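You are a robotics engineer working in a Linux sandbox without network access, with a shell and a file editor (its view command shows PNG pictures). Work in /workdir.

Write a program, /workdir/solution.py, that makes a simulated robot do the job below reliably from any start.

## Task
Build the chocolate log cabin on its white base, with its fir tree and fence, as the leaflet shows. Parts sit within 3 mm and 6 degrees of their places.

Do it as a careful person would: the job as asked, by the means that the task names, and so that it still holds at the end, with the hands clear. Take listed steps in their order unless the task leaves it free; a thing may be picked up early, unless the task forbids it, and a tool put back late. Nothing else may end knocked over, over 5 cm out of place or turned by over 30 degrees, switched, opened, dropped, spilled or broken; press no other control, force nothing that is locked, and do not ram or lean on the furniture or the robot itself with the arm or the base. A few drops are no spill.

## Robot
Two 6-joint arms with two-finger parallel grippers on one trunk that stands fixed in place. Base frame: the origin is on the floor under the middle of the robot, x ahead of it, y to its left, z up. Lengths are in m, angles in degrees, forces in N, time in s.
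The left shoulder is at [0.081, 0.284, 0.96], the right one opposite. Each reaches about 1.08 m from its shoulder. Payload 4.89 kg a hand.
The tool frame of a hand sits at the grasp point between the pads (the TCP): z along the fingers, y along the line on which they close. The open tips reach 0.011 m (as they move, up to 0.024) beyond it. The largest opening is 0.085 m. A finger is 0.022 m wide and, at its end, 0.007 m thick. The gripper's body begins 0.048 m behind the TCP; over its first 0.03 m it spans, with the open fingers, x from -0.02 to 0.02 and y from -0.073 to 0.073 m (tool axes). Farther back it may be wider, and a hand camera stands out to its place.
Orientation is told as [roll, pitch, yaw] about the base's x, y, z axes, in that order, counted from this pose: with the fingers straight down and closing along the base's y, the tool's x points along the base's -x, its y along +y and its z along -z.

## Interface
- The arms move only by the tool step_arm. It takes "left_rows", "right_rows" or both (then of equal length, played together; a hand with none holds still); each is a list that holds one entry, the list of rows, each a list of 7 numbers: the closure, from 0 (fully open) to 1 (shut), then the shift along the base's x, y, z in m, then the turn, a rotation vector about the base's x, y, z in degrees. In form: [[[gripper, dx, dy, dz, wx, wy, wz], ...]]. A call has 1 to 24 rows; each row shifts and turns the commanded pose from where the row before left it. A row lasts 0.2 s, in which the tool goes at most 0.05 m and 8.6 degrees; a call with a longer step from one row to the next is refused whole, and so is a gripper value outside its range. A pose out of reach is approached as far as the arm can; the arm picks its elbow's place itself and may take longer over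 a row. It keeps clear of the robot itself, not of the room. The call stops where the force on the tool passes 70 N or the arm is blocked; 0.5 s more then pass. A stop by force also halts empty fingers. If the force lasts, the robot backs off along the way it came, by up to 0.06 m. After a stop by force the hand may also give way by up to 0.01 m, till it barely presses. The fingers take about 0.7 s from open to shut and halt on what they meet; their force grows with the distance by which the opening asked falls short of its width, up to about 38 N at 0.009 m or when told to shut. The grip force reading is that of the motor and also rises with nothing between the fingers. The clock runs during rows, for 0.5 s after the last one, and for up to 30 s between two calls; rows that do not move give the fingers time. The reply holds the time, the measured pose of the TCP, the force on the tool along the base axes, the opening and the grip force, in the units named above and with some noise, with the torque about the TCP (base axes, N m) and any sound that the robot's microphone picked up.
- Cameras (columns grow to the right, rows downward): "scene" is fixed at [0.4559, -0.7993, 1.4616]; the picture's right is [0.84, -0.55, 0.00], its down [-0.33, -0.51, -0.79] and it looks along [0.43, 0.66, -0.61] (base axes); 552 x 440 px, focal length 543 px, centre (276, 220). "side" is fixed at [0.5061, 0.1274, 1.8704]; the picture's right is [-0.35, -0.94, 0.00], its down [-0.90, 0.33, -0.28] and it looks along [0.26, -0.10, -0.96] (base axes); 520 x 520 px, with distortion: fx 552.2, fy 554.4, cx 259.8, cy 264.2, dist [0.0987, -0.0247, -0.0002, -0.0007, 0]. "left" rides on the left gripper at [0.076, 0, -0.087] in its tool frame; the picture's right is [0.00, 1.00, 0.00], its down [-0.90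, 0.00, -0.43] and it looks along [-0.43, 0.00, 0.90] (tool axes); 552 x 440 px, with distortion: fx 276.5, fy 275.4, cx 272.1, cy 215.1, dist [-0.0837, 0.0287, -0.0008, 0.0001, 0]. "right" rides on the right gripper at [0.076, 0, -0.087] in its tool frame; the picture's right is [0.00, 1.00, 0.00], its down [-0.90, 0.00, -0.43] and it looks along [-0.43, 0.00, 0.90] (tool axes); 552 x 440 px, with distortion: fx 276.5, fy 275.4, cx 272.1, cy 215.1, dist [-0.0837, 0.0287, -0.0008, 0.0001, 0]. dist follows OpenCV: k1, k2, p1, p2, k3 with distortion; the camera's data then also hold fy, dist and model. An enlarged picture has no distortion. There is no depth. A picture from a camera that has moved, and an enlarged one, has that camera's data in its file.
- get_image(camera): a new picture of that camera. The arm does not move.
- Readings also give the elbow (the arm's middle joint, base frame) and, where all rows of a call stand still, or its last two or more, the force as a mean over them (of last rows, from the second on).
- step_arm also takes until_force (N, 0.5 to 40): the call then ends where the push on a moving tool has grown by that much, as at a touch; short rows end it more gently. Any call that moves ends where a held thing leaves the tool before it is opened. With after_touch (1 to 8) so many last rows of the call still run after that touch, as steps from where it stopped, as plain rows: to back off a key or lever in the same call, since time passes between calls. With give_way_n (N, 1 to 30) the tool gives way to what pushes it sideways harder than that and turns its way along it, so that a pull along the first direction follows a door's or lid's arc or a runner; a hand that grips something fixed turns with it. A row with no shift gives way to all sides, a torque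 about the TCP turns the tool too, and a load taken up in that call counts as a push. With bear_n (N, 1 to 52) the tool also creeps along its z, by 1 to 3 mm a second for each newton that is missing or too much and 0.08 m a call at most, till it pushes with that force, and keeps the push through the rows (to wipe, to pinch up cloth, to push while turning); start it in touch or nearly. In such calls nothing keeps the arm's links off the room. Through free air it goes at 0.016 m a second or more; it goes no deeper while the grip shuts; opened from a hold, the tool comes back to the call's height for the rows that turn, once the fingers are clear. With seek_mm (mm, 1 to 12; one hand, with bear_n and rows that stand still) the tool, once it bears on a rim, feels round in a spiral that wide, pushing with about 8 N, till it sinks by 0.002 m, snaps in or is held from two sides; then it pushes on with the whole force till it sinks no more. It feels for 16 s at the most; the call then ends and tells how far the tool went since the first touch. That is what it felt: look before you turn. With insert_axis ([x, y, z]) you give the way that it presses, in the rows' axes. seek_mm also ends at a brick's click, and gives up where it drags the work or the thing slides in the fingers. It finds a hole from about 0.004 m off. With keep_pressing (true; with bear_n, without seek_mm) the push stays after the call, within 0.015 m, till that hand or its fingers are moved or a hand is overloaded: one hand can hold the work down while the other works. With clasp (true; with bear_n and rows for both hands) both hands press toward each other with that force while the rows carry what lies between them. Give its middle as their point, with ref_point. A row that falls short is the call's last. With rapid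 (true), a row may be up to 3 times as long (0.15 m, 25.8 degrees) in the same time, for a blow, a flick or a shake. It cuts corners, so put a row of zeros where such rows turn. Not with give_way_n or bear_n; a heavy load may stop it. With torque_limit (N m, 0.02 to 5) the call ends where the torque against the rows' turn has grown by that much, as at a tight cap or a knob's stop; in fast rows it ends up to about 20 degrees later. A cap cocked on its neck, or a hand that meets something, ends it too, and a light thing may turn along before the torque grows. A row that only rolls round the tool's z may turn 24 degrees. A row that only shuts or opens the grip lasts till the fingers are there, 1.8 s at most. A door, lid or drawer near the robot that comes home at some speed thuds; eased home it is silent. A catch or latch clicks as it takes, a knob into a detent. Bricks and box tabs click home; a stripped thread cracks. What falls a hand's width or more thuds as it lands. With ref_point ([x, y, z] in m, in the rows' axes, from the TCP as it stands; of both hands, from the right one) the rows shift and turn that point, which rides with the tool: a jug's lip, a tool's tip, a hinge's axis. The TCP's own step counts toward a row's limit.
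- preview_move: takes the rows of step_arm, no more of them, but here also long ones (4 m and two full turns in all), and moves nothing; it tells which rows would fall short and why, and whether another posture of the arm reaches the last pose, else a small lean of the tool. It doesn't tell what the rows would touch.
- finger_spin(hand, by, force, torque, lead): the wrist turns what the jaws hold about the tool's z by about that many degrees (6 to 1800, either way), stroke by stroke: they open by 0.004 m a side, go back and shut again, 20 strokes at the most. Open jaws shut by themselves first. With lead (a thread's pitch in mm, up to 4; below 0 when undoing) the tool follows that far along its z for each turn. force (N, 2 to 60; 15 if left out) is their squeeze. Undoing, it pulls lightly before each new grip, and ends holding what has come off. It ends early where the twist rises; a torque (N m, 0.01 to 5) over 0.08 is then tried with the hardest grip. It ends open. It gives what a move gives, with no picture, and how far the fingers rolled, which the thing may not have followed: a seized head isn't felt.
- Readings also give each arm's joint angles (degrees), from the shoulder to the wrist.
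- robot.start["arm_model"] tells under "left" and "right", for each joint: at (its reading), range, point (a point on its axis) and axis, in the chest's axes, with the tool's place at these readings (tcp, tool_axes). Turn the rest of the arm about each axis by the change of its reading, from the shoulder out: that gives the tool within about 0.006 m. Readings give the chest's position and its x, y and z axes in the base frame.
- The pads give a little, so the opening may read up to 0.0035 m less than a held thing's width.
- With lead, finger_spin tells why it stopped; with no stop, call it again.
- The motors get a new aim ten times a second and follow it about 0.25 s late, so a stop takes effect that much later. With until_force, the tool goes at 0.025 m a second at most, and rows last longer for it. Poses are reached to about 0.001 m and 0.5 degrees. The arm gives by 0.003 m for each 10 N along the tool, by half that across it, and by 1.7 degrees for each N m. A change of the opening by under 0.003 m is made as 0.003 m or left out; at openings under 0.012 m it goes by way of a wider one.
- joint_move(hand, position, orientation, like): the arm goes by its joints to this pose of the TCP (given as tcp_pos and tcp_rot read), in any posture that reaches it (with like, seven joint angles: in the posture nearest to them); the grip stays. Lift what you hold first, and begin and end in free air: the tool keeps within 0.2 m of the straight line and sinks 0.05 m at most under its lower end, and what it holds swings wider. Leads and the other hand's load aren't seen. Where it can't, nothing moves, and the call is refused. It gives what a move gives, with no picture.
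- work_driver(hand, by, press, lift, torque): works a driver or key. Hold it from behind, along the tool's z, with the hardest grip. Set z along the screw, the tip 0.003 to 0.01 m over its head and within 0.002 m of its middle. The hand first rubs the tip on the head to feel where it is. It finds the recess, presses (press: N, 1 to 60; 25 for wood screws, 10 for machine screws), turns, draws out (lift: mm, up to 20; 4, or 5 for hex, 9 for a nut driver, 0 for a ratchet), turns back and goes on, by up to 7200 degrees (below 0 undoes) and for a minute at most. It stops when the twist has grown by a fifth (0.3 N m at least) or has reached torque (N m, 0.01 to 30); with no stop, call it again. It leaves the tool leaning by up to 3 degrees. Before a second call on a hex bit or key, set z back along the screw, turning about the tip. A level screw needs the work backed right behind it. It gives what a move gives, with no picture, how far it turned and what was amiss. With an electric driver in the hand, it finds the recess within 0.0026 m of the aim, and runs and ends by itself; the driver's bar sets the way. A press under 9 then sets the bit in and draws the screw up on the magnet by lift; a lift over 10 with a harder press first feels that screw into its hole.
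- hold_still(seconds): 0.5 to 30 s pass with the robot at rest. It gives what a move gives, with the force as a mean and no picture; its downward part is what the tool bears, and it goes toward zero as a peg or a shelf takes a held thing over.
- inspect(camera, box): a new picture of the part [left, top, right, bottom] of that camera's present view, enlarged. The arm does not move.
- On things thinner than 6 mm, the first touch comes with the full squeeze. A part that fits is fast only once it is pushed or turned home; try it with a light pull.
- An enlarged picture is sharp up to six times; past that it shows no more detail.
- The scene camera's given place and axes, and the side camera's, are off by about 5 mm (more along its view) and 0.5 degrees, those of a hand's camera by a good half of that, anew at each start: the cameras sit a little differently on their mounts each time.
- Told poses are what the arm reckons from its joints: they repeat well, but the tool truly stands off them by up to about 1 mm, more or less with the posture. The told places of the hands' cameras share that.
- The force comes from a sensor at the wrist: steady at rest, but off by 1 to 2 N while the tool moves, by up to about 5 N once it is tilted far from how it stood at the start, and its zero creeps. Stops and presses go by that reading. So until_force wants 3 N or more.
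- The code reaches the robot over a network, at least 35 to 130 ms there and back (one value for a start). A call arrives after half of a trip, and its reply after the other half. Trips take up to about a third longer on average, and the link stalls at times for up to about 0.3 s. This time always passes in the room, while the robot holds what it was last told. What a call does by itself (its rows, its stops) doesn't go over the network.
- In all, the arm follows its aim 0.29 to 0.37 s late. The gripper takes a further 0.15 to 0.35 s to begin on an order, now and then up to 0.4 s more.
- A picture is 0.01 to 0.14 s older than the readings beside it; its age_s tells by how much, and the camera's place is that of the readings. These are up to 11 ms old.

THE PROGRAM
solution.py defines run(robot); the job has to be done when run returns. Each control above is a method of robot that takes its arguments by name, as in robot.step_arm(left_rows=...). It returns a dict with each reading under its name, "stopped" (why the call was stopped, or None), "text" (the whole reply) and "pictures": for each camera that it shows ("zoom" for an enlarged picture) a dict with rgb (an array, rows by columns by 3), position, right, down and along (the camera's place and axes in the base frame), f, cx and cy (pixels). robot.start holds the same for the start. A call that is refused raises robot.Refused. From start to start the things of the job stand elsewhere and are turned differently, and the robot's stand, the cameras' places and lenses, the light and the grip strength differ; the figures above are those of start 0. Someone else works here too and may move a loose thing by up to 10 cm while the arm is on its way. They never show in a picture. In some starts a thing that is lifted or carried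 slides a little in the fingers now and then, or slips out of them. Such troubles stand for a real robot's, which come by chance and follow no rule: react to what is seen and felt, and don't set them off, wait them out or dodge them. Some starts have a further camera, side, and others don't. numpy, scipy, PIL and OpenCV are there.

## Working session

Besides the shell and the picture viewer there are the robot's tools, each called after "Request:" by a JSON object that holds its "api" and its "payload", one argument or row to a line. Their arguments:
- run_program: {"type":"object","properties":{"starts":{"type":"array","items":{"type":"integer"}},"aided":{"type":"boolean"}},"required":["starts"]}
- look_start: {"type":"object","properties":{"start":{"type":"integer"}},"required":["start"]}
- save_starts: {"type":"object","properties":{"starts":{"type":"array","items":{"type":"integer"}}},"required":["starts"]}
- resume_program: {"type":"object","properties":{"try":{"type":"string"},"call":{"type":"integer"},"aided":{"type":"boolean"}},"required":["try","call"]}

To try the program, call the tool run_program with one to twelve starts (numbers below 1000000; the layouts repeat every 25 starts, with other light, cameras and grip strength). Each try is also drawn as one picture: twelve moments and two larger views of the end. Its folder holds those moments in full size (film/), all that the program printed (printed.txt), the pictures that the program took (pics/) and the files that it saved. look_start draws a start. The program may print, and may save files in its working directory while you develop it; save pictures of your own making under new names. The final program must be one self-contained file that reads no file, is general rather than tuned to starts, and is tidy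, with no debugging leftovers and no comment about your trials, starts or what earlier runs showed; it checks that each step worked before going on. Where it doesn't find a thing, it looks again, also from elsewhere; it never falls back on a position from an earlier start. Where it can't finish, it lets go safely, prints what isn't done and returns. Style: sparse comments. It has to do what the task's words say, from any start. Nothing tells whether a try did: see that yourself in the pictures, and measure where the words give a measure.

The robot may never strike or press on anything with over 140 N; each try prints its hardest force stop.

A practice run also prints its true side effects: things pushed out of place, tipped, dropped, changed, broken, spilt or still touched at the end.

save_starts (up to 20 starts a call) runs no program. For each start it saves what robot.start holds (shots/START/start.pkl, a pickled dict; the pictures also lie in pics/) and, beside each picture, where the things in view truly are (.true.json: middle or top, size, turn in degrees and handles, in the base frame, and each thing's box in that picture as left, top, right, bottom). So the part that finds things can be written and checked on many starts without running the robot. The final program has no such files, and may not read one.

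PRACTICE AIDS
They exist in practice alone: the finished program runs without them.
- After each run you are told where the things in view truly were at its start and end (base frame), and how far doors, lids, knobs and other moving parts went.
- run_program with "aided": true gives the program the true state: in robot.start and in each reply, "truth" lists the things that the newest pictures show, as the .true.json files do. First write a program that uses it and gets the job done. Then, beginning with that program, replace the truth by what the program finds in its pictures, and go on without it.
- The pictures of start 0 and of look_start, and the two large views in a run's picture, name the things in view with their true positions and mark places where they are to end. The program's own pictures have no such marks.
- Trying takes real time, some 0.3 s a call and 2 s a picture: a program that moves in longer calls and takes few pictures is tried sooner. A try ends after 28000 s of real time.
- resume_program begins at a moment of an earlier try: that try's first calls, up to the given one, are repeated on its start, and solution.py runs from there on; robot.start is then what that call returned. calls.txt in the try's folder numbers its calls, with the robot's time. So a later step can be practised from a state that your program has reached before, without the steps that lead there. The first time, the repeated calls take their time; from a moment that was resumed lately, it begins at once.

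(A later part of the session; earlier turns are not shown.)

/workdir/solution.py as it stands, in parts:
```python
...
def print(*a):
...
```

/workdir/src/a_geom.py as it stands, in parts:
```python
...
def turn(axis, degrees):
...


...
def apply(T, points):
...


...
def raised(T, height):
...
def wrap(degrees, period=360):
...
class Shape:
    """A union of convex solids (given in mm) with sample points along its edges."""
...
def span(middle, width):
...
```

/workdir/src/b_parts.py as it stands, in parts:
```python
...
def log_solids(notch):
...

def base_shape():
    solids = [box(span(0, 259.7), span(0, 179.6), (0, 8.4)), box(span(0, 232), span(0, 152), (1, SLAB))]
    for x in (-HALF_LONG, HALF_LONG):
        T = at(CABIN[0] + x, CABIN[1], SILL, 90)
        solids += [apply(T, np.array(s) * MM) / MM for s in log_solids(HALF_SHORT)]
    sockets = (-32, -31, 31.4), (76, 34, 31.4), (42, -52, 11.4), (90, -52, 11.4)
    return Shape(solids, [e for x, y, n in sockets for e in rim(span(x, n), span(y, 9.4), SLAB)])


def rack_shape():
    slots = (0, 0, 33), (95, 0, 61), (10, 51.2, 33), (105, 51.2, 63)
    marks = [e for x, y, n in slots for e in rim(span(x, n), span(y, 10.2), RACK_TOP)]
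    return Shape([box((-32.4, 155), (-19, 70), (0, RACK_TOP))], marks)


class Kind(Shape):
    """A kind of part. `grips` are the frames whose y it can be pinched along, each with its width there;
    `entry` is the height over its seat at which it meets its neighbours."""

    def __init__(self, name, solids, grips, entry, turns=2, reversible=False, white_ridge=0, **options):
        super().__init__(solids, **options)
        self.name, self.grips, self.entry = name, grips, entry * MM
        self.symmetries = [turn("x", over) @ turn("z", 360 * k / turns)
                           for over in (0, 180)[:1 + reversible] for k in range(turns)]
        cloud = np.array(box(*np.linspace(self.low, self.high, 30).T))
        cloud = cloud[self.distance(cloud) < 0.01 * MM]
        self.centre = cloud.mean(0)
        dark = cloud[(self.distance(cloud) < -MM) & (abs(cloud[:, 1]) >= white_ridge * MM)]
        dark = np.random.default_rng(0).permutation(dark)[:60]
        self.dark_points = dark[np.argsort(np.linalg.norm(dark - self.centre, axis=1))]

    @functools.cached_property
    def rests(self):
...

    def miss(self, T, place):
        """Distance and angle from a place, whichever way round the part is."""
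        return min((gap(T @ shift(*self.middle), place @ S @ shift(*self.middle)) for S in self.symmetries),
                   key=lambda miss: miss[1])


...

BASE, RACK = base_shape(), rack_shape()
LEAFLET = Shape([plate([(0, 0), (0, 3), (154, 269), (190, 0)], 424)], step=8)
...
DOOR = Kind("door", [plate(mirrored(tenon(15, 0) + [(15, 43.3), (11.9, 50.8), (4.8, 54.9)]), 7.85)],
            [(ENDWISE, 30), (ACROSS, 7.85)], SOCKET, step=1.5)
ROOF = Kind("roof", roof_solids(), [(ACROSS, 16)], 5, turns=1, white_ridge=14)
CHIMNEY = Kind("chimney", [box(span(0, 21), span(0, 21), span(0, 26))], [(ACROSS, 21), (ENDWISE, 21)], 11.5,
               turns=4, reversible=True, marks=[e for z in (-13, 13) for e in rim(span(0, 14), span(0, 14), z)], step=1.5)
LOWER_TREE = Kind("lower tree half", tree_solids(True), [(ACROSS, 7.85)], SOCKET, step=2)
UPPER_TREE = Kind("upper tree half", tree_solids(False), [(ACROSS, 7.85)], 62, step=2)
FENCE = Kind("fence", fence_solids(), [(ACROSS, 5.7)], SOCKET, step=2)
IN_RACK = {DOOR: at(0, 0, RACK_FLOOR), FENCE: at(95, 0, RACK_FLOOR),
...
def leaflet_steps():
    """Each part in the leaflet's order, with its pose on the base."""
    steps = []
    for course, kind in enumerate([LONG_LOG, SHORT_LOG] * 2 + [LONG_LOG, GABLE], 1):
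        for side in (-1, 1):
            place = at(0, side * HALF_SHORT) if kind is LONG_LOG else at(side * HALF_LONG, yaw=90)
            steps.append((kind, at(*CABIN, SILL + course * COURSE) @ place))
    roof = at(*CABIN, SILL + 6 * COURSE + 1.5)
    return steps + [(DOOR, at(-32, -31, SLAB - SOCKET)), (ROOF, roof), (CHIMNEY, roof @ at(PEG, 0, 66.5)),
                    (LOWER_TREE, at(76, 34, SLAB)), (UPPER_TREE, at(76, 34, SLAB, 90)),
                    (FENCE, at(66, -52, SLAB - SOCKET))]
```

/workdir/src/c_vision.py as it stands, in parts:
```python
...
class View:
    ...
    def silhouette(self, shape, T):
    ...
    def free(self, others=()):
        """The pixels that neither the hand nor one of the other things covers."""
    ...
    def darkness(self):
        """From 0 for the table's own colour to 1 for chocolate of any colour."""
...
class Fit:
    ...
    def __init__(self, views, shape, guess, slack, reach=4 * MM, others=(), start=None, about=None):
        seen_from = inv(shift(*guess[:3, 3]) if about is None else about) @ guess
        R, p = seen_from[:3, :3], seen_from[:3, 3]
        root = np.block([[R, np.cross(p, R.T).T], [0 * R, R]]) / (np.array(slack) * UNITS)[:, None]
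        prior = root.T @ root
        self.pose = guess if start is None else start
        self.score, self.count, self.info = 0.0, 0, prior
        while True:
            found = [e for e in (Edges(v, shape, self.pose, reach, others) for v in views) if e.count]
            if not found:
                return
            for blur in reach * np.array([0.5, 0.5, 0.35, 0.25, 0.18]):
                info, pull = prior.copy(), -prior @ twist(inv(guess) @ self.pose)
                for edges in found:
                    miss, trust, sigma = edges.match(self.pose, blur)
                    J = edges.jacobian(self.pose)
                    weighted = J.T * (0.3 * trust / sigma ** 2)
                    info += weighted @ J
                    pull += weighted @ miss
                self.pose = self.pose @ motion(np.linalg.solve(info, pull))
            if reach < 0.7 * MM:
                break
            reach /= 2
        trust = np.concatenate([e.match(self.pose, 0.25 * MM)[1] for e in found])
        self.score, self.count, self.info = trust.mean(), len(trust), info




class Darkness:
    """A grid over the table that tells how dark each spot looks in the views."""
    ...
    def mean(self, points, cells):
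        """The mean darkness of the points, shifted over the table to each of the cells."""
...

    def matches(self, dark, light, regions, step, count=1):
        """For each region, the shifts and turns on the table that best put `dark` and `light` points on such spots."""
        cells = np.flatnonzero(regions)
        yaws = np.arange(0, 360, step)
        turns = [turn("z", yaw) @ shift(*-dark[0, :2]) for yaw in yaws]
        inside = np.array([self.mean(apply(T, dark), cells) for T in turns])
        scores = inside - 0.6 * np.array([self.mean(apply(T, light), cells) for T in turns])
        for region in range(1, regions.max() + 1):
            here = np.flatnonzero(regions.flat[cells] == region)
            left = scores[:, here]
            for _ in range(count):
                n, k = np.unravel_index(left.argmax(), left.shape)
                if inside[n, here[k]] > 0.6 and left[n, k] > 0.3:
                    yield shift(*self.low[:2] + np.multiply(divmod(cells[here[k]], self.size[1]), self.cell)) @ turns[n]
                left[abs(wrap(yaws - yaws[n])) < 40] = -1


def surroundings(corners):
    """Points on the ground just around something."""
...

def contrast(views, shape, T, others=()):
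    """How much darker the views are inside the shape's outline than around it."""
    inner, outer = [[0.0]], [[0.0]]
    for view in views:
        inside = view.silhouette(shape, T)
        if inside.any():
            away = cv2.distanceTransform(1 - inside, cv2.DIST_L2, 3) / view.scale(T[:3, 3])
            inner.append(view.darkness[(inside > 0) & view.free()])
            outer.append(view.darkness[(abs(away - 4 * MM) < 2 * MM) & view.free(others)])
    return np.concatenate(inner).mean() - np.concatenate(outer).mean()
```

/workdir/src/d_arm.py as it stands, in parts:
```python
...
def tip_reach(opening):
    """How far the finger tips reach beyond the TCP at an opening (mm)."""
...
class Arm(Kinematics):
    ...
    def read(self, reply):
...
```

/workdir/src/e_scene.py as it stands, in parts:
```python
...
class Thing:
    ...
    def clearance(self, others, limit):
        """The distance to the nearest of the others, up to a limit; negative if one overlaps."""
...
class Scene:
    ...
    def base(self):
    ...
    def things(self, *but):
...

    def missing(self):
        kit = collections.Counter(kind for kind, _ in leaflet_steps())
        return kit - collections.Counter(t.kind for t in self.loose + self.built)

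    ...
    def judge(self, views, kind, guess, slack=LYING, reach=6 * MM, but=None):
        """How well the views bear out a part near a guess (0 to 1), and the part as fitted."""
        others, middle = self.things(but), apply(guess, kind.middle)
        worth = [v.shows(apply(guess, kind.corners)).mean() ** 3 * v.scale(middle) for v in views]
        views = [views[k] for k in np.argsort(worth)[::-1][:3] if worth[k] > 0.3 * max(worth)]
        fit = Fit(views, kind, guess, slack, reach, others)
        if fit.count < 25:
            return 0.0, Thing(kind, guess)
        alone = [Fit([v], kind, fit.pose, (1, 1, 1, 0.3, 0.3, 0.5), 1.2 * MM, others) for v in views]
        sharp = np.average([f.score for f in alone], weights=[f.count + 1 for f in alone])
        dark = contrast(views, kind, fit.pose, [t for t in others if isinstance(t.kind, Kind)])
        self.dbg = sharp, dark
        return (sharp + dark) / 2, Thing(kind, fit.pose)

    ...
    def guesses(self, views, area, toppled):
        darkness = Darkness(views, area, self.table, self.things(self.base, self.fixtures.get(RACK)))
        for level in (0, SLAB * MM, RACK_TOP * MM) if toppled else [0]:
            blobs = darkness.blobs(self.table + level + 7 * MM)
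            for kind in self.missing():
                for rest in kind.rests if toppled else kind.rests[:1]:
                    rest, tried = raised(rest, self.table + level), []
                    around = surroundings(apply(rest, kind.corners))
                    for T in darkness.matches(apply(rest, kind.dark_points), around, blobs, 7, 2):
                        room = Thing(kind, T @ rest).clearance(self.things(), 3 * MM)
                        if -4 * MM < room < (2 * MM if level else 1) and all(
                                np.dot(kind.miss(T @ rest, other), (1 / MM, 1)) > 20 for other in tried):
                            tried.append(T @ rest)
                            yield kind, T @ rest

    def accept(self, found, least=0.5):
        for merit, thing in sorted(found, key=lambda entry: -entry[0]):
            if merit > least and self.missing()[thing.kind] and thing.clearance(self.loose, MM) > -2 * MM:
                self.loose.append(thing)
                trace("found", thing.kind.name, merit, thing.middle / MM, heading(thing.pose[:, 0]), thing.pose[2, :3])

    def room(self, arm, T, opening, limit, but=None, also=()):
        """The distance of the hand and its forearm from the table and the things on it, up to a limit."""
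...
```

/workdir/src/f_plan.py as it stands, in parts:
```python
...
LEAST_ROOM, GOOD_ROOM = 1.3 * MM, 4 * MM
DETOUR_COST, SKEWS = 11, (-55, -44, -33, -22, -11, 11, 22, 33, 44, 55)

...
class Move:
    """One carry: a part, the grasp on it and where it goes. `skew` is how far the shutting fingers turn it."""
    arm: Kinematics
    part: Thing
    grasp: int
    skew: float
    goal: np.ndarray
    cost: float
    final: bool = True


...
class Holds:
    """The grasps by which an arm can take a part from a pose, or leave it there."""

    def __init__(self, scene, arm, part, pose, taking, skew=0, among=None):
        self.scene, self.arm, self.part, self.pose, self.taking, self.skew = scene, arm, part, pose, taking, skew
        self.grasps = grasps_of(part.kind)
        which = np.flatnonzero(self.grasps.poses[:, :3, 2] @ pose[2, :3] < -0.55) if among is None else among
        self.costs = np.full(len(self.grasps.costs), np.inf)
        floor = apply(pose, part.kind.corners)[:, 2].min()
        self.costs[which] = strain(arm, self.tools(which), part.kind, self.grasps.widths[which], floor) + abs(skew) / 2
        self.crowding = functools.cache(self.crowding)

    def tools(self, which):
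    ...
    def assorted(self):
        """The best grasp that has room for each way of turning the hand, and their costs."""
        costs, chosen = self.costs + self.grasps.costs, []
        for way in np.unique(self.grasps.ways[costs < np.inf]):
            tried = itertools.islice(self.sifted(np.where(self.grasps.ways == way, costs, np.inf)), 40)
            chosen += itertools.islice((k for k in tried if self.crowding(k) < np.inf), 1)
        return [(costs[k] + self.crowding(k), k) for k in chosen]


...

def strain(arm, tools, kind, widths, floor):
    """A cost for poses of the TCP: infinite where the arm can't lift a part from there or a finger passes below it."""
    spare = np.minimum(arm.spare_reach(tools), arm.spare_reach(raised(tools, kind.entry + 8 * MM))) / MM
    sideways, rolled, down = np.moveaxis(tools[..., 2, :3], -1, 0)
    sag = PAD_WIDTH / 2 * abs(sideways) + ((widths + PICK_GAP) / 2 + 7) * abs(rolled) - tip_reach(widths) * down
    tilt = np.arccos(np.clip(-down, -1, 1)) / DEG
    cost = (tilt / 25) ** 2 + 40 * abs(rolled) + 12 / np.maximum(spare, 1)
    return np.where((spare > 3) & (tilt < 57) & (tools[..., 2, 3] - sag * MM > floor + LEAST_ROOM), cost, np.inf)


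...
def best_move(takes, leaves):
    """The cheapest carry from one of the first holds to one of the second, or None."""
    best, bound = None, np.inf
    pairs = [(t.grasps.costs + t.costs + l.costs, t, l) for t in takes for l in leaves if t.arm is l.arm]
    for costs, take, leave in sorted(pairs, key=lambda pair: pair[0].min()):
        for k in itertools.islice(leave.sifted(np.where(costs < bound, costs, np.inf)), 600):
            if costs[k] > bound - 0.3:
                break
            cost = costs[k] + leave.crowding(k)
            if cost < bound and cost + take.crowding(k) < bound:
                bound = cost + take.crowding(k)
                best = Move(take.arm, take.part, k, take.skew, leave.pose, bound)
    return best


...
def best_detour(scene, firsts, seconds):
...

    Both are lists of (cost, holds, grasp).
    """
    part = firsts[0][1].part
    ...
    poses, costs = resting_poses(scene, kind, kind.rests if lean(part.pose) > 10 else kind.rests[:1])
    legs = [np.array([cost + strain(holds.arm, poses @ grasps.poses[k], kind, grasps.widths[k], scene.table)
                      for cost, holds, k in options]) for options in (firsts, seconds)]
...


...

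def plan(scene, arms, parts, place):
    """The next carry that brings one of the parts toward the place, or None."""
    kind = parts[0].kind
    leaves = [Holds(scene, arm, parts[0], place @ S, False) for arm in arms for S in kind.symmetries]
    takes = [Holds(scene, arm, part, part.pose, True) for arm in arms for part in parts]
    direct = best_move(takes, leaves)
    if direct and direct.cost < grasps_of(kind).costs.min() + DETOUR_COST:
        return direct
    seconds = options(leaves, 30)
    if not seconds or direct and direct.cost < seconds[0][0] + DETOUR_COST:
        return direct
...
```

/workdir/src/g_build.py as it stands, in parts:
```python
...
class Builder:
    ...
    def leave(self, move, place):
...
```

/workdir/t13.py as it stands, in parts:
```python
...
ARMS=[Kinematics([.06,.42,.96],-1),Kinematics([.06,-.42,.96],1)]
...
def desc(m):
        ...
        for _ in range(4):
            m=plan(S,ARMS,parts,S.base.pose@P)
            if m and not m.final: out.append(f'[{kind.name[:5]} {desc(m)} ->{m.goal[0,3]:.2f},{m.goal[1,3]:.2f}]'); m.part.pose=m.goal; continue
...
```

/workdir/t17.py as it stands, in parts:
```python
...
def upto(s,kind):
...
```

Request:
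{"api": "run_program", "payload": {
  "starts": [4],
  "aided": true
}}

```text
start 4: the program ran to its end; ended at 41 s after 25 calls; force stops 1, the hardest at 70 N; side effects: none; picture: runs/010_start4/film.png
truly, at the start (base frame, m): showpiece base middle [0.808, -0.15, 0.76], turned -90.0 degrees; long chocolate log middle [0.71, 0.065, 0.749], turned 88.0 degrees; long chocolate log middle [0.651, -0.089, 0.749], turned -103.0 degrees; short chocolate log middle [0.697, 0.227, 0.749], turned 40.0 degrees; short chocolate log middle [0.77, 0.347, 0.749], turned -5.0 degrees; long chocolate log middle [0.965, 0.206, 0.749], turned -138.0 degrees; long chocolate log middle [0.787, 0.082, 0.749], turned 49.0 degrees; short chocolate log middle [0.781, 0.251, 0.749], turned -92.0 degrees; short chocolate log middle [0.839, 0.237, 0.749], turned -75.0 degrees; long chocolate log middle [0.881, 0.104, 0.749], turned -88.0 degrees; long chocolate log middle [0.968, 0.038, 0.749], turned 98.0 degrees; chocolate gable middle [0.952, 0.353, 0.763], turned 10.0 degrees; chocolate gable middle [1.082, 0.223, 0.763], turned 148.0 degrees; chocolate roof middle [0.739, -0.401, 0.772], turned 107.0 degrees; chocolate chimney middle [0.911, -0.561, 0.753], turned -119.0 degrees; chocolate door piece middle [0.855, -0.354, 0.773], turned -83.0 degrees
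truly, at the end (base frame, m): showpiece base middle [0.816, -0.15, 0.76], turned -90.0 degrees; long chocolate log middle [0.71, 0.065, 0.749], turned 88.0 degrees; long chocolate log middle [0.651, -0.089, 0.749], turned -103.0 degrees; short chocolate log middle [0.697, 0.227, 0.749], turned 40.0 degrees; short chocolate log middle [0.77, 0.347, 0.749], turned -5.0 degrees; long chocolate log middle [0.965, 0.206, 0.749], turned -138.0 degrees; long chocolate log middle [0.787, 0.082, 0.749], turned 49.0 degrees; short chocolate log middle [0.781, 0.251, 0.749], turned -92.0 degrees; short chocolate log middle [0.839, 0.237, 0.749], turned -75.0 degrees; long chocolate log middle [0.881, 0.104, 0.749], turned -88.0 degrees; long chocolate log middle [0.968, 0.038, 0.749], turned 98.0 degrees; chocolate gable middle [0.952, 0.353, 0.763], turned 10.0 degrees; chocolate gable middle [1.082, 0.223, 0.763], turned 148.0 degrees; chocolate roof middle [0.739, -0.401, 0.772], turned 107.0 degrees; chocolate chimney middle [0.911, -0.561, 0.753], turned -119.0 degrees; chocolate door piece middle [0.855, -0.354, 0.773], turned -83.0 degrees
[ 0.705 -0.2    0.9  ] [ 0.3 -0.2  0.6] None [-0.1, 0.2, 0.2]
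[ 0.705 -0.2    0.8  ] [ 0.1  0.1 -0.4] None [0.6, 0.3, 0.9]
BASE [0.808, -0.15, 0.76] -90.0
[ 0.713 -0.15   0.8  ] [-0.3 -0.2 -0.4] None [-0.6, 0.9, 0.1]
[ 0.713 -0.15   0.765] [-0.   0.   0.8] None [-0.2, 0.4, 0.4]
[ 0.733  -0.15    0.7658] [-4.   0.6  0.3] None [-13.0, -0.6, 2.4]
[ 0.719  -0.1494  0.7661] [ 4.4 -0.6 -0.1] None [-0.2, 0.3, -0.4]
[ 0.7234 -0.15    0.806 ] [-0.1  0.2 -0.5] None [0.2, 0.7, 0.1]
BASE [0.816, -0.15, 0.76] -90.0
[ 0.746 -0.15   0.785] [ 0.1 -0.3  0. ] None [-0.3, 1.3, 0.4]
[ 0.746 -0.15   0.765] [-0.1 -0.1 11.8] stopped in row 14 (right hand): the force on the tool changed by as much as was asked; the commanded pose now lies on the row's line, as far along as the tool got [-0.5, 0.7, 1.7]
[ 0.7059 -0.1501  0.7768] [  0.3   0.1 -15.9] None [0.2, 0.1, 0.1]
[ 0.7062 -0.15    0.7809] [ 0.  -0.2  0.1] None [0.3, 0.5, 0.1]
BASE [0.816, -0.15, 0.76] -90.0
[ 0.746 -0.15   0.785] [-0.6 -0.1  0.4] None [0.3, 0.4, -0.2]
[ 0.746 -0.15   0.765] [-0.1  0.7 11.8] stopped in row 18 (right hand): the force on the tool changed by as much as was asked; the commanded pose now lies on the row's line, as far along as the tool got [0.4, 0.2, 1.0]
[ 0.7059 -0.1493  0.7768] [  1.   -0.4 -26. ] None [3.0, 0.1, 5.2]
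[ 0.7069 -0.1497  0.7708] [-0.8 -0.2 -2.7] None [-0.4, 0.0, 0.4]
BASE [0.816, -0.15, 0.76] -90.0
[ 0.746 -0.15   0.785] [ 0.3 -0.1  0.2] None [-0.1, 0.4, -0.5]
[ 0.746 -0.15   0.765] [ 0.5  0.5 11.6] None [-7.9, -1.5, 25.2]
[ 0.7065 -0.1495  0.7766] [ 12.4  -0.4 -16.1] stopped in row 10 (right hand): the force on the tool passed its limit at 70 N (the readings are from after the stop); the commanded pose is now the measured one [1.7, 0.0, 3.6]
[ 0.7189 -0.1499  0.7805] [-0.4 -0.1 -1.4] None [-0.1, 0.3, 0.0]
BASE [0.816, -0.15, 0.76] -90.0
[ 0.7185 -0.15    0.9291] [ 0.  -0.3  0.9] None [-0.4, 0.6, -0.2]
```

```bash
cd /workdir && cat > t18.py <<'E'
from t17 import *
S,part,place=upto(4,DOOR); B=S.base.pose; arm=ARMS[1]
for gp in (4,8):
  for pitch in (-5,0,5,9,14,18):
    out=[]
    for tipz in (30,34,38,42,46,50):   # height of the pad's tip on the door (incl. drop)
        best=(-99,0)
        for y in np.arange(-10,1,1.):
            T=place@at(0,0,tipz)@turn('x',pitch)@at(0,y,tip_reach(30))@turn('z',90)@DOWN
            r=min(S.room(arm,T,30+gp,.006,part),S.room(arm,T,30,.006,part))/MM
            best=max(best,(round(r,1),y))
        out.append('%5.1f@%3d'%best)
    print(gp,pitch,*out)
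print((inv(B)@T)[:3,0])
E
python t18.py
```

```text
4 -5  -7.5@-10  -6.0@ -9  -3.8@-10  -1.3@-10   1.2@-10   3.6@-10
4 0  -6.0@ -8  -3.1@-10  -2.1@-10   0.3@-10   2.9@ -9   5.1@-10
4 5  -4.3@-10  -2.4@ -7   0.5@-10   1.9@ -9   4.6@-10   4.9@-10
4 9  -1.8@-10  -1.6@-10   1.4@ -8   3.0@-10   4.8@-10   4.8@-10
4 14   1.3@-10   1.5@-10   1.7@ -6   4.3@-10   5.1@-10   4.5@-10
4 18   3.5@-10   3.9@-10   3.5@-10   4.3@-10   5.1@-10   4.3@-10
8 -5  -7.6@-10  -6.2@ -8  -3.8@-10  -1.6@-10   1.0@ -9   3.4@-10
8 0  -6.2@ -7  -3.1@-10  -2.1@-10   0.1@ -9   2.7@-10   3.6@ -9
8 5  -4.6@-10  -2.6@ -7   0.6@-10   1.7@ -9   3.6@ -9   3.6@ -9
8 9  -1.7@-10  -1.6@-10   1.2@ -8   3.0@-10   3.6@ -9   3.6@ -9
8 14   1.3@-10   1.3@-10   1.5@ -6   3.6@ -9   3.6@ -9   3.6@-10
8 18   3.5@-10   3.6@-10   3.5@-10   3.6@ -9   3.6@ -9   3.6@-10
[-0.   -0.95 -0.31]
```

```bash
cd /workdir && cp -r src tmp/src_v1 && python - <<'E'
import re
def sub(f,a,b,n=1):
    s=open(f).read(); assert s.count(a)>=1,(f,a); open(f,'w').write(s.replace(a,b) if n==0 else s.replace(a,b,n))
open('dev/ed.py','w').write('''import glob
def sub(a,b):
    fs=[f for f in glob.glob('/workdir/src/*.py') if a in open(f).read()]
    assert len(fs)==1 and open(fs[0]).read().count(a)==1,(fs,a)
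    s=open(fs[0]).read(); open(fs[0],'w').write(s.replace(a,b))
def between(a,z,b):
    "replace from a up to (not including) z"
    fs=[f for f in glob.glob('/workdir/src/*.py') if a in open(f).read()]
    assert len(fs)==1 and open(fs[0]).read().count(a)==1,(fs,a)
    s=open(fs[0]).read(); i=s.index(a); j=s.index(z,i+1) if z else len(s); open(fs[0],'w').write(s[:i]+b+s[j:])
''')
E
python - <<'E'
import sys; sys.path.insert(0,'/workdir')
from dev.ed import *
between('def base_shape():','def rack_shape','''def sill_solids():
    return [apply(at(CABIN[0] + x, CABIN[1], SILL, 90), np.array(solid) * MM) / MM
            for x in (-HALF_LONG, HALF_LONG) for solid in log_solids(HALF_SHORT)]


def base_shape():
    solids = [box(span(0, 259.7), span(0, 179.6), (0, 8.4)), box(span(0, 232), span(0, 152), (1, SLAB))]
    sockets = (-32, -31, 31.4), (76, 34, 31.4), (42, -52, 11.4), (90, -52, 11.4)
    return Shape(solids + sill_solids(), [e for x, y, n in sockets for e in rim(span(x, n), span(y, 9.4), SLAB)])


def trim_shape():
    """The dark pieces of the base."""
    return Shape([box(span(x, 14), span(0, 180), (0, 8.4)) for x in (-123, 123)]
                 + [box(span(0, 260), span(y, 14), (0, 8.4)) for y in (-83, 83)] + sill_solids(), step=50)


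''')
between('''    """A kind of part. `grips`''','''        self.symmetries =''','''    """A kind of part. `grips` are the frames whose y it can be pinched along, each with its width there;
    `entry` is the height over its seat at which it meets its neighbours; from `glide` it slides home by itself."""

    def __init__(self, name, solids, grips, entry, glide=0, turns=2, reversible=False, white_ridge=0, **options):
        super().__init__(solids, **options)
        self.name, self.grips, self.entry, self.glide = name, grips, entry * MM, glide * MM
''')
sub('''np.linalg.norm(dark - self.centre, axis=1))]
''','''np.linalg.norm(dark - self.centre, axis=1))]
        self.outline = np.vstack([self.outline, [solid.mean(0) for solid in self.solids]])
''')
sub('''    def miss(self, T, place):''','''    def period(self, T):
        """The least turn about the vertical that leaves the part looking the same."""
        return 360 / sum(T[2, :3] @ S[:3, :3] @ T[2, :3] > 0.999 for S in self.symmetries)

    def miss(self, T, place):''')
sub('BASE, RACK = base_shape(), rack_shape()','BASE, TRIM, RACK = base_shape(), trim_shape(), rack_shape()')
sub('(ACROSS, 7.85)], SOCKET, step=1.5)','(ACROSS, 7.85)], SOCKET, 8, step=1.5)')
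sub('(ENDWISE, 21)], 11.5,','(ENDWISE, 21)], 11.5, 5,')
sub('[(ACROSS, 7.85)], SOCKET, step=2)','[(ACROSS, 7.85)], SOCKET, 8, step=2)')
sub('[(ACROSS, 7.85)], 62, step=2)','[(ACROSS, 7.85)], 62, 16, step=2)')
sub('[(ACROSS, 5.7)], SOCKET, step=2)','[(ACROSS, 5.7)], SOCKET, 6, step=2)')
sub('''                    (FENCE, at(66, -52, SLAB - SOCKET))]
''','''                    (FENCE, at(66, -52, SLAB - SOCKET))]


STEPS = leaflet_steps()
''')
sub('regions, step, count=1):','regions, step, count=1, period=360):')
sub('yaws = np.arange(0, 360, step)','yaws = np.arange(0, period, step)')
sub('abs(wrap(yaws - yaws[n])) < 40','abs(wrap(yaws - yaws[n], period)) < 35')
between('def contrast(',None,'''def contrast(views, shape, T, others=()):
    """How much darker the views are inside the shape's outline than around it, above all at the darkest stretch."""
    inner, outer, worst = [[0.0]], [[0.0]], [1.0]
    for view in views:
        inside, scale = view.silhouette(shape, T), view.scale(T[:3, 3])
        if inside.any():
            away = cv2.distanceTransform(1 - inside, cv2.DIST_L2, 3) / scale
            ring = (abs(away - 4 * MM) < 2 * MM) & view.free(others)
            inner.append(view.darkness[(inside > 0) & view.free()])
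            outer.append(view.darkness[ring])
            worst.append(4 * cv2.blur(view.darkness * ring, (round(16 * MM * scale),) * 2).max())
    return np.concatenate(inner).mean() - np.concatenate(outer).mean() - 0.25 * np.mean(worst[1:] or worst)


''')
sub('''info, len(trust), info




class''' if False else '''len(trust), info




class''','''len(trust), info


class''')
sub('for kind, _ in leaflet_steps())','for kind, _ in STEPS)')
sub('''    def missing(self):''','''    def dark_things(self, *but):
        return [Thing(TRIM, t.pose) if t.kind is BASE else t for t in self.things(*but) if t.kind is not RACK]

    def missing(self):''')
sub('[t for t in others if isinstance(t.kind, Kind)])','self.dark_things(but))')
sub('self.things(self.base, self.fixtures.get(RACK)))','self.dark_things())')
between('''                    rest, tried = raised''','''    def accept''','''                    rest = raised(rest, self.table + level)
                    dark, around = apply(rest, kind.dark_points), surroundings(apply(rest, kind.corners))
                    for T in darkness.matches(dark, around, blobs, 6, 2, kind.period(rest)):
                        if -4 * MM < Thing(kind, T @ rest).clearance(self.things(), 3 * MM) < (2 * MM if level else 1):
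                            yield kind, T @ rest

''')
# planner
sub('''        self.costs[which] = strain(arm, self.tools(which), part.kind, self.grasps.widths[which], floor) + abs(skew) / 2
''','''        lift = SOCKET * MM if taking else part.kind.entry - early
        self.costs[which] = (strain(arm, self.tools(which), lift, self.grasps.widths[which], floor)
                             + abs(skew) / 2 + early / (1.5 * MM))
''')
sub('''taking, skew=0, among=None):
        self.scene, self.arm, self.part, self.pose, self.taking, self.skew = scene, arm, part, pose, taking, skew
''','''taking, skew=0, early=0.0, among=None):
        self.scene, self.arm, self.part, self.taking, self.skew, self.early = scene, arm, part, taking, skew, early
        self.pose = raised(pose, early)
''')
sub('def strain(arm, tools, kind, widths, floor):','def strain(arm, tools, lift, widths, floor):')
sub('raised(tools, kind.entry + 8 * MM)','raised(tools, lift + 8 * MM)')
sub('poses @ grasps.poses[k], kind, grasps.widths[k], scene.table)','poses @ grasps.poses[k], SOCKET * MM, grasps.widths[k], scene.table)')
sub('np.inf)), 600):','np.inf)), 2500):')
sub('np.inf)), 40)','np.inf)), 150)')
sub('take.skew, leave.pose, bound)','take.skew, raised(leave.pose, -leave.early), bound, leave.early)')
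sub('''    """One carry: a part, the grasp on it and where it goes. `skew` is how far the shutting fingers turn it."""''','''    """One carry: a part, the grasp on it and where it goes.

    `skew` is how far the shutting fingers turn it, `early` how far above its goal they let go.
    """''')
sub('''    final: bool = True''','''    early: float = 0.0
    final: bool = True''')
sub('''def plan(scene, arms, parts, place):''','''def plan(scene, arms, parts, place, detour_cost):''')
sub('''    leaves = [Holds(scene, arm, parts[0], place @ S, False) for arm in arms for S in kind.symmetries]''','''    leaves = [Holds(scene, arm, parts[0], place @ S, False, early=early)
              for arm in arms for S in kind.symmetries for early in {0, kind.glide / 2, kind.glide}]''')
sub('costs.min() + DETOUR_COST','costs.min() + detour_cost')
sub('seconds[0][0] + DETOUR_COST','seconds[0][0] + detour_cost')
sub('DETOUR_COST, SKEWS = 11, (-55, -44, -33, -22, -11, 11, 22, 33, 44, 55)','SKEWS = -55, -44, -33, -22, -11, 11, 22, 33, 44, 55')
E
sed -i 's/m=plan(S,ARMS,parts,S.base.pose@P)/m=plan(S,ARMS,parts,S.base.pose@P,11*(1+_))/; s/+(f"\/s{m.skew}" if m.skew else .."*)/&+(f"\/e{m.early*1000:.0f}" if m.early else "")/' t13.py && grep -n early t13.py | cut -c1-50; python t16.py 008_start4
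cat > t19.py <<'E'
from t17 import *
for s in map(int,sys.argv[1:]):
    out=[]; t=time.time()
    for kind in DOOR,LOWER_TREE,UPPER_TREE,FENCE:
        S,part,place=upto(s,kind); m=plan(S,ARMS,[part],place,11); out.append(kind.name[:5]+':'+(desc(m)+('' if m.final else '[D]') if m else 'FAIL'))
    print(s,*out,round(time.time()-t),flush=True)
E
export OMP_NUM_THREADS=1 OPENBLAS_NUM_THREADS=1; python t19.py $(seq 0 2 24) > tmp/p0.txt 2>&1 & python t19.py $(seq 1 2 23) > tmp/p1.txt 2>&1; wait; sort -n tmp/p[01].txt
```

```text
15:    return f"{m.arm.name}{m.cost:.0f}/t{lean(m.
008_start4 10.7 182 {'short log': 1, 'gable': 1}
   lower tree half [0.56 0.87] []
   door [0.53 0.83] []
   upper tree half [0.56 0.71] []
   fence [0.48 0.72] []
   chimney [0.66 0.89] []
   long log [0.54 0.83] [('short log', array([0.49, 0.56])), ('gable', array([0.37, 0.57]))]
   short log [0.45 0.84] [('long log', array([0.31, 0.61])), ('gable', array([0.2 , 0.48]))]
   long log [0.47 0.78] [('short log', array([0.41, 0.48])), ('chimney', array([0.16, 0.14]))]
   long log [0.43 0.81] [('short log', array([0.39, 0.56])), ('gable', array([0.28, 0.48]))]
   long log [0.44 0.81] [('short log', array([0.38, 0.53])), ('gable', array([0.17, 0.27]))]
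   short log [0.44 0.77] [('gable', array([0.24, 0.66])), ('gable', array([0.24, 0.66]))]
   roof [0.56 0.64] [('roof', array([0.53, 0.64])), ('roof', array([0.53, 0.64]))]
   short log [0.36 0.76] [('long log', array([0.28, 0.57])), ('long log', array([0.28, 0.57]))]
   gable [0.44 0.62] [('chimney', array([0.15, 0.14])), ('chimney', array([0.15, 0.14]))]
   long log [0.35 0.7 ] [('short log', array([0.31, 0.47])), ('short log', array([0.31, 0.47]))]
   long log [0.41 0.61] [('short log', array([0.37, 0.37])), ('short log', array([0.37, 0.37]))]
   free [(np.float64(0.5), 'gable'), (np.float64(0.5), 'gable'), (np.float64(0.5), 'gable')]
0 door:R27/t9/x-0/e8 lower:R5/t0/x-0 upper:R18/t9/x0/e8 fence:R8/t0/x2 21
1 door:R18/t18/x-0 lower:R11/t9/x7 upper:R26/t27/x-1/e16 fence:R8/t0/x-2 12
2 door:R18/t18/x-0 lower:R5/t0/x-0 upper:R19/t0/x-0/e8 fence:R8/t0/x-2 17
3 door:R18/t18/x-0 lower:R5/t0/x-0 upper:R18/t9/x0/e8 fence:R8/t0/x2 18
4 door:R18/t18/x-0 lower:R5/t0/x-0 upper:R18/t9/x-0/e8 fence:R8/t0/x-2 15
5 door:R18/t18/x-0 lower:R7/t18/x-1 upper:R20/t0/x0/e8 fence:R8/t0/x2 20
6 door:R18/t18/x-0 lower:R5/t9/x0 upper:R19/t9/x0/e8 fence:R8/t0/x2 15
7 door:R18/t18/x-0 lower:R5/t0/x-0 upper:R18/t9/x0/e8 fence:R8/t0/x2 17
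8 door:R18/t18/x-0 lower:R5/t0/x-0 upper:R20/t0/x0/e8 fence:R8/t0/x2 17
9 door:FAIL lower:R5/t0/x-0 upper:R18/t9/x-0/e8 fence:R10/t9/x1 16
10 door:R18/t18/x-0 lower:R5/t0/x-0 upper:R18/t9/x-0/e8 fence:R8/t0/x-2 17
11 door:R19/t18/x-0 lower:R5/t0/x-0 upper:R18/t9/x-0/e8 fence:R8/t0/x-2 17
12 door:R18/t18/x-0 lower:R5/t0/x-0 upper:R18/t9/x-0/e8 fence:R8/t0/x-2 22
13 door:R19/t18/x-0 lower:R5/t0/x-0 upper:R18/t9/x-0/e8 fence:R8/t0/x-2 17
14 door:R18/t18/x-0 lower:R5/t0/x-0 upper:R18/t9/x0/e8 fence:R8/t0/x2 21
15 door:R18/t18/x-0 lower:R8/t0/x-3 upper:R22/t9/x-11 fence:R8/t0/x-2 14
16 door:R18/t18/x-0 lower:R5/t0/x-0 upper:R18/t9/x0/e8 fence:R8/t0/x2 21
17 door:R18/t18/x-0 lower:FAIL upper:FAIL fence:R8/t0/x-2 17
18 door:R18/t18/x-0 lower:R6/t18/x-3 upper:R20/t0/x0/e8 fence:R8/t0/x2 14
19 door:R18/t18/x-0 lower:R5/t0/x-0 upper:R18/t9/x0/e8 fence:R8/t0/x2 24
20 door:R18/t18/x-0 lower:R6/t9/x0 upper:R23/t9/x-1/e16 fence:R8/t0/x-2 19
21 door:R18/t18/x-0 lower:R5/t0/x-0 upper:R18/t9/x-0/e8 fence:R8/t0/x-2 18
22 door:R18/t18/x-0 lower:R5/t0/x-0 upper:R18/t9/x-0/e8 fence:R8/t0/x-2 23
23 door:R18/t18/x-0 lower:R7/t0/x-0 upper:R19/t27/x-13 fence:R9/t9/x1 12
24 door:R18/t18/x-0 lower:R5/t0/x-0 upper:R18/t9/x0/e8 fence:R8/t0/x2 20
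```

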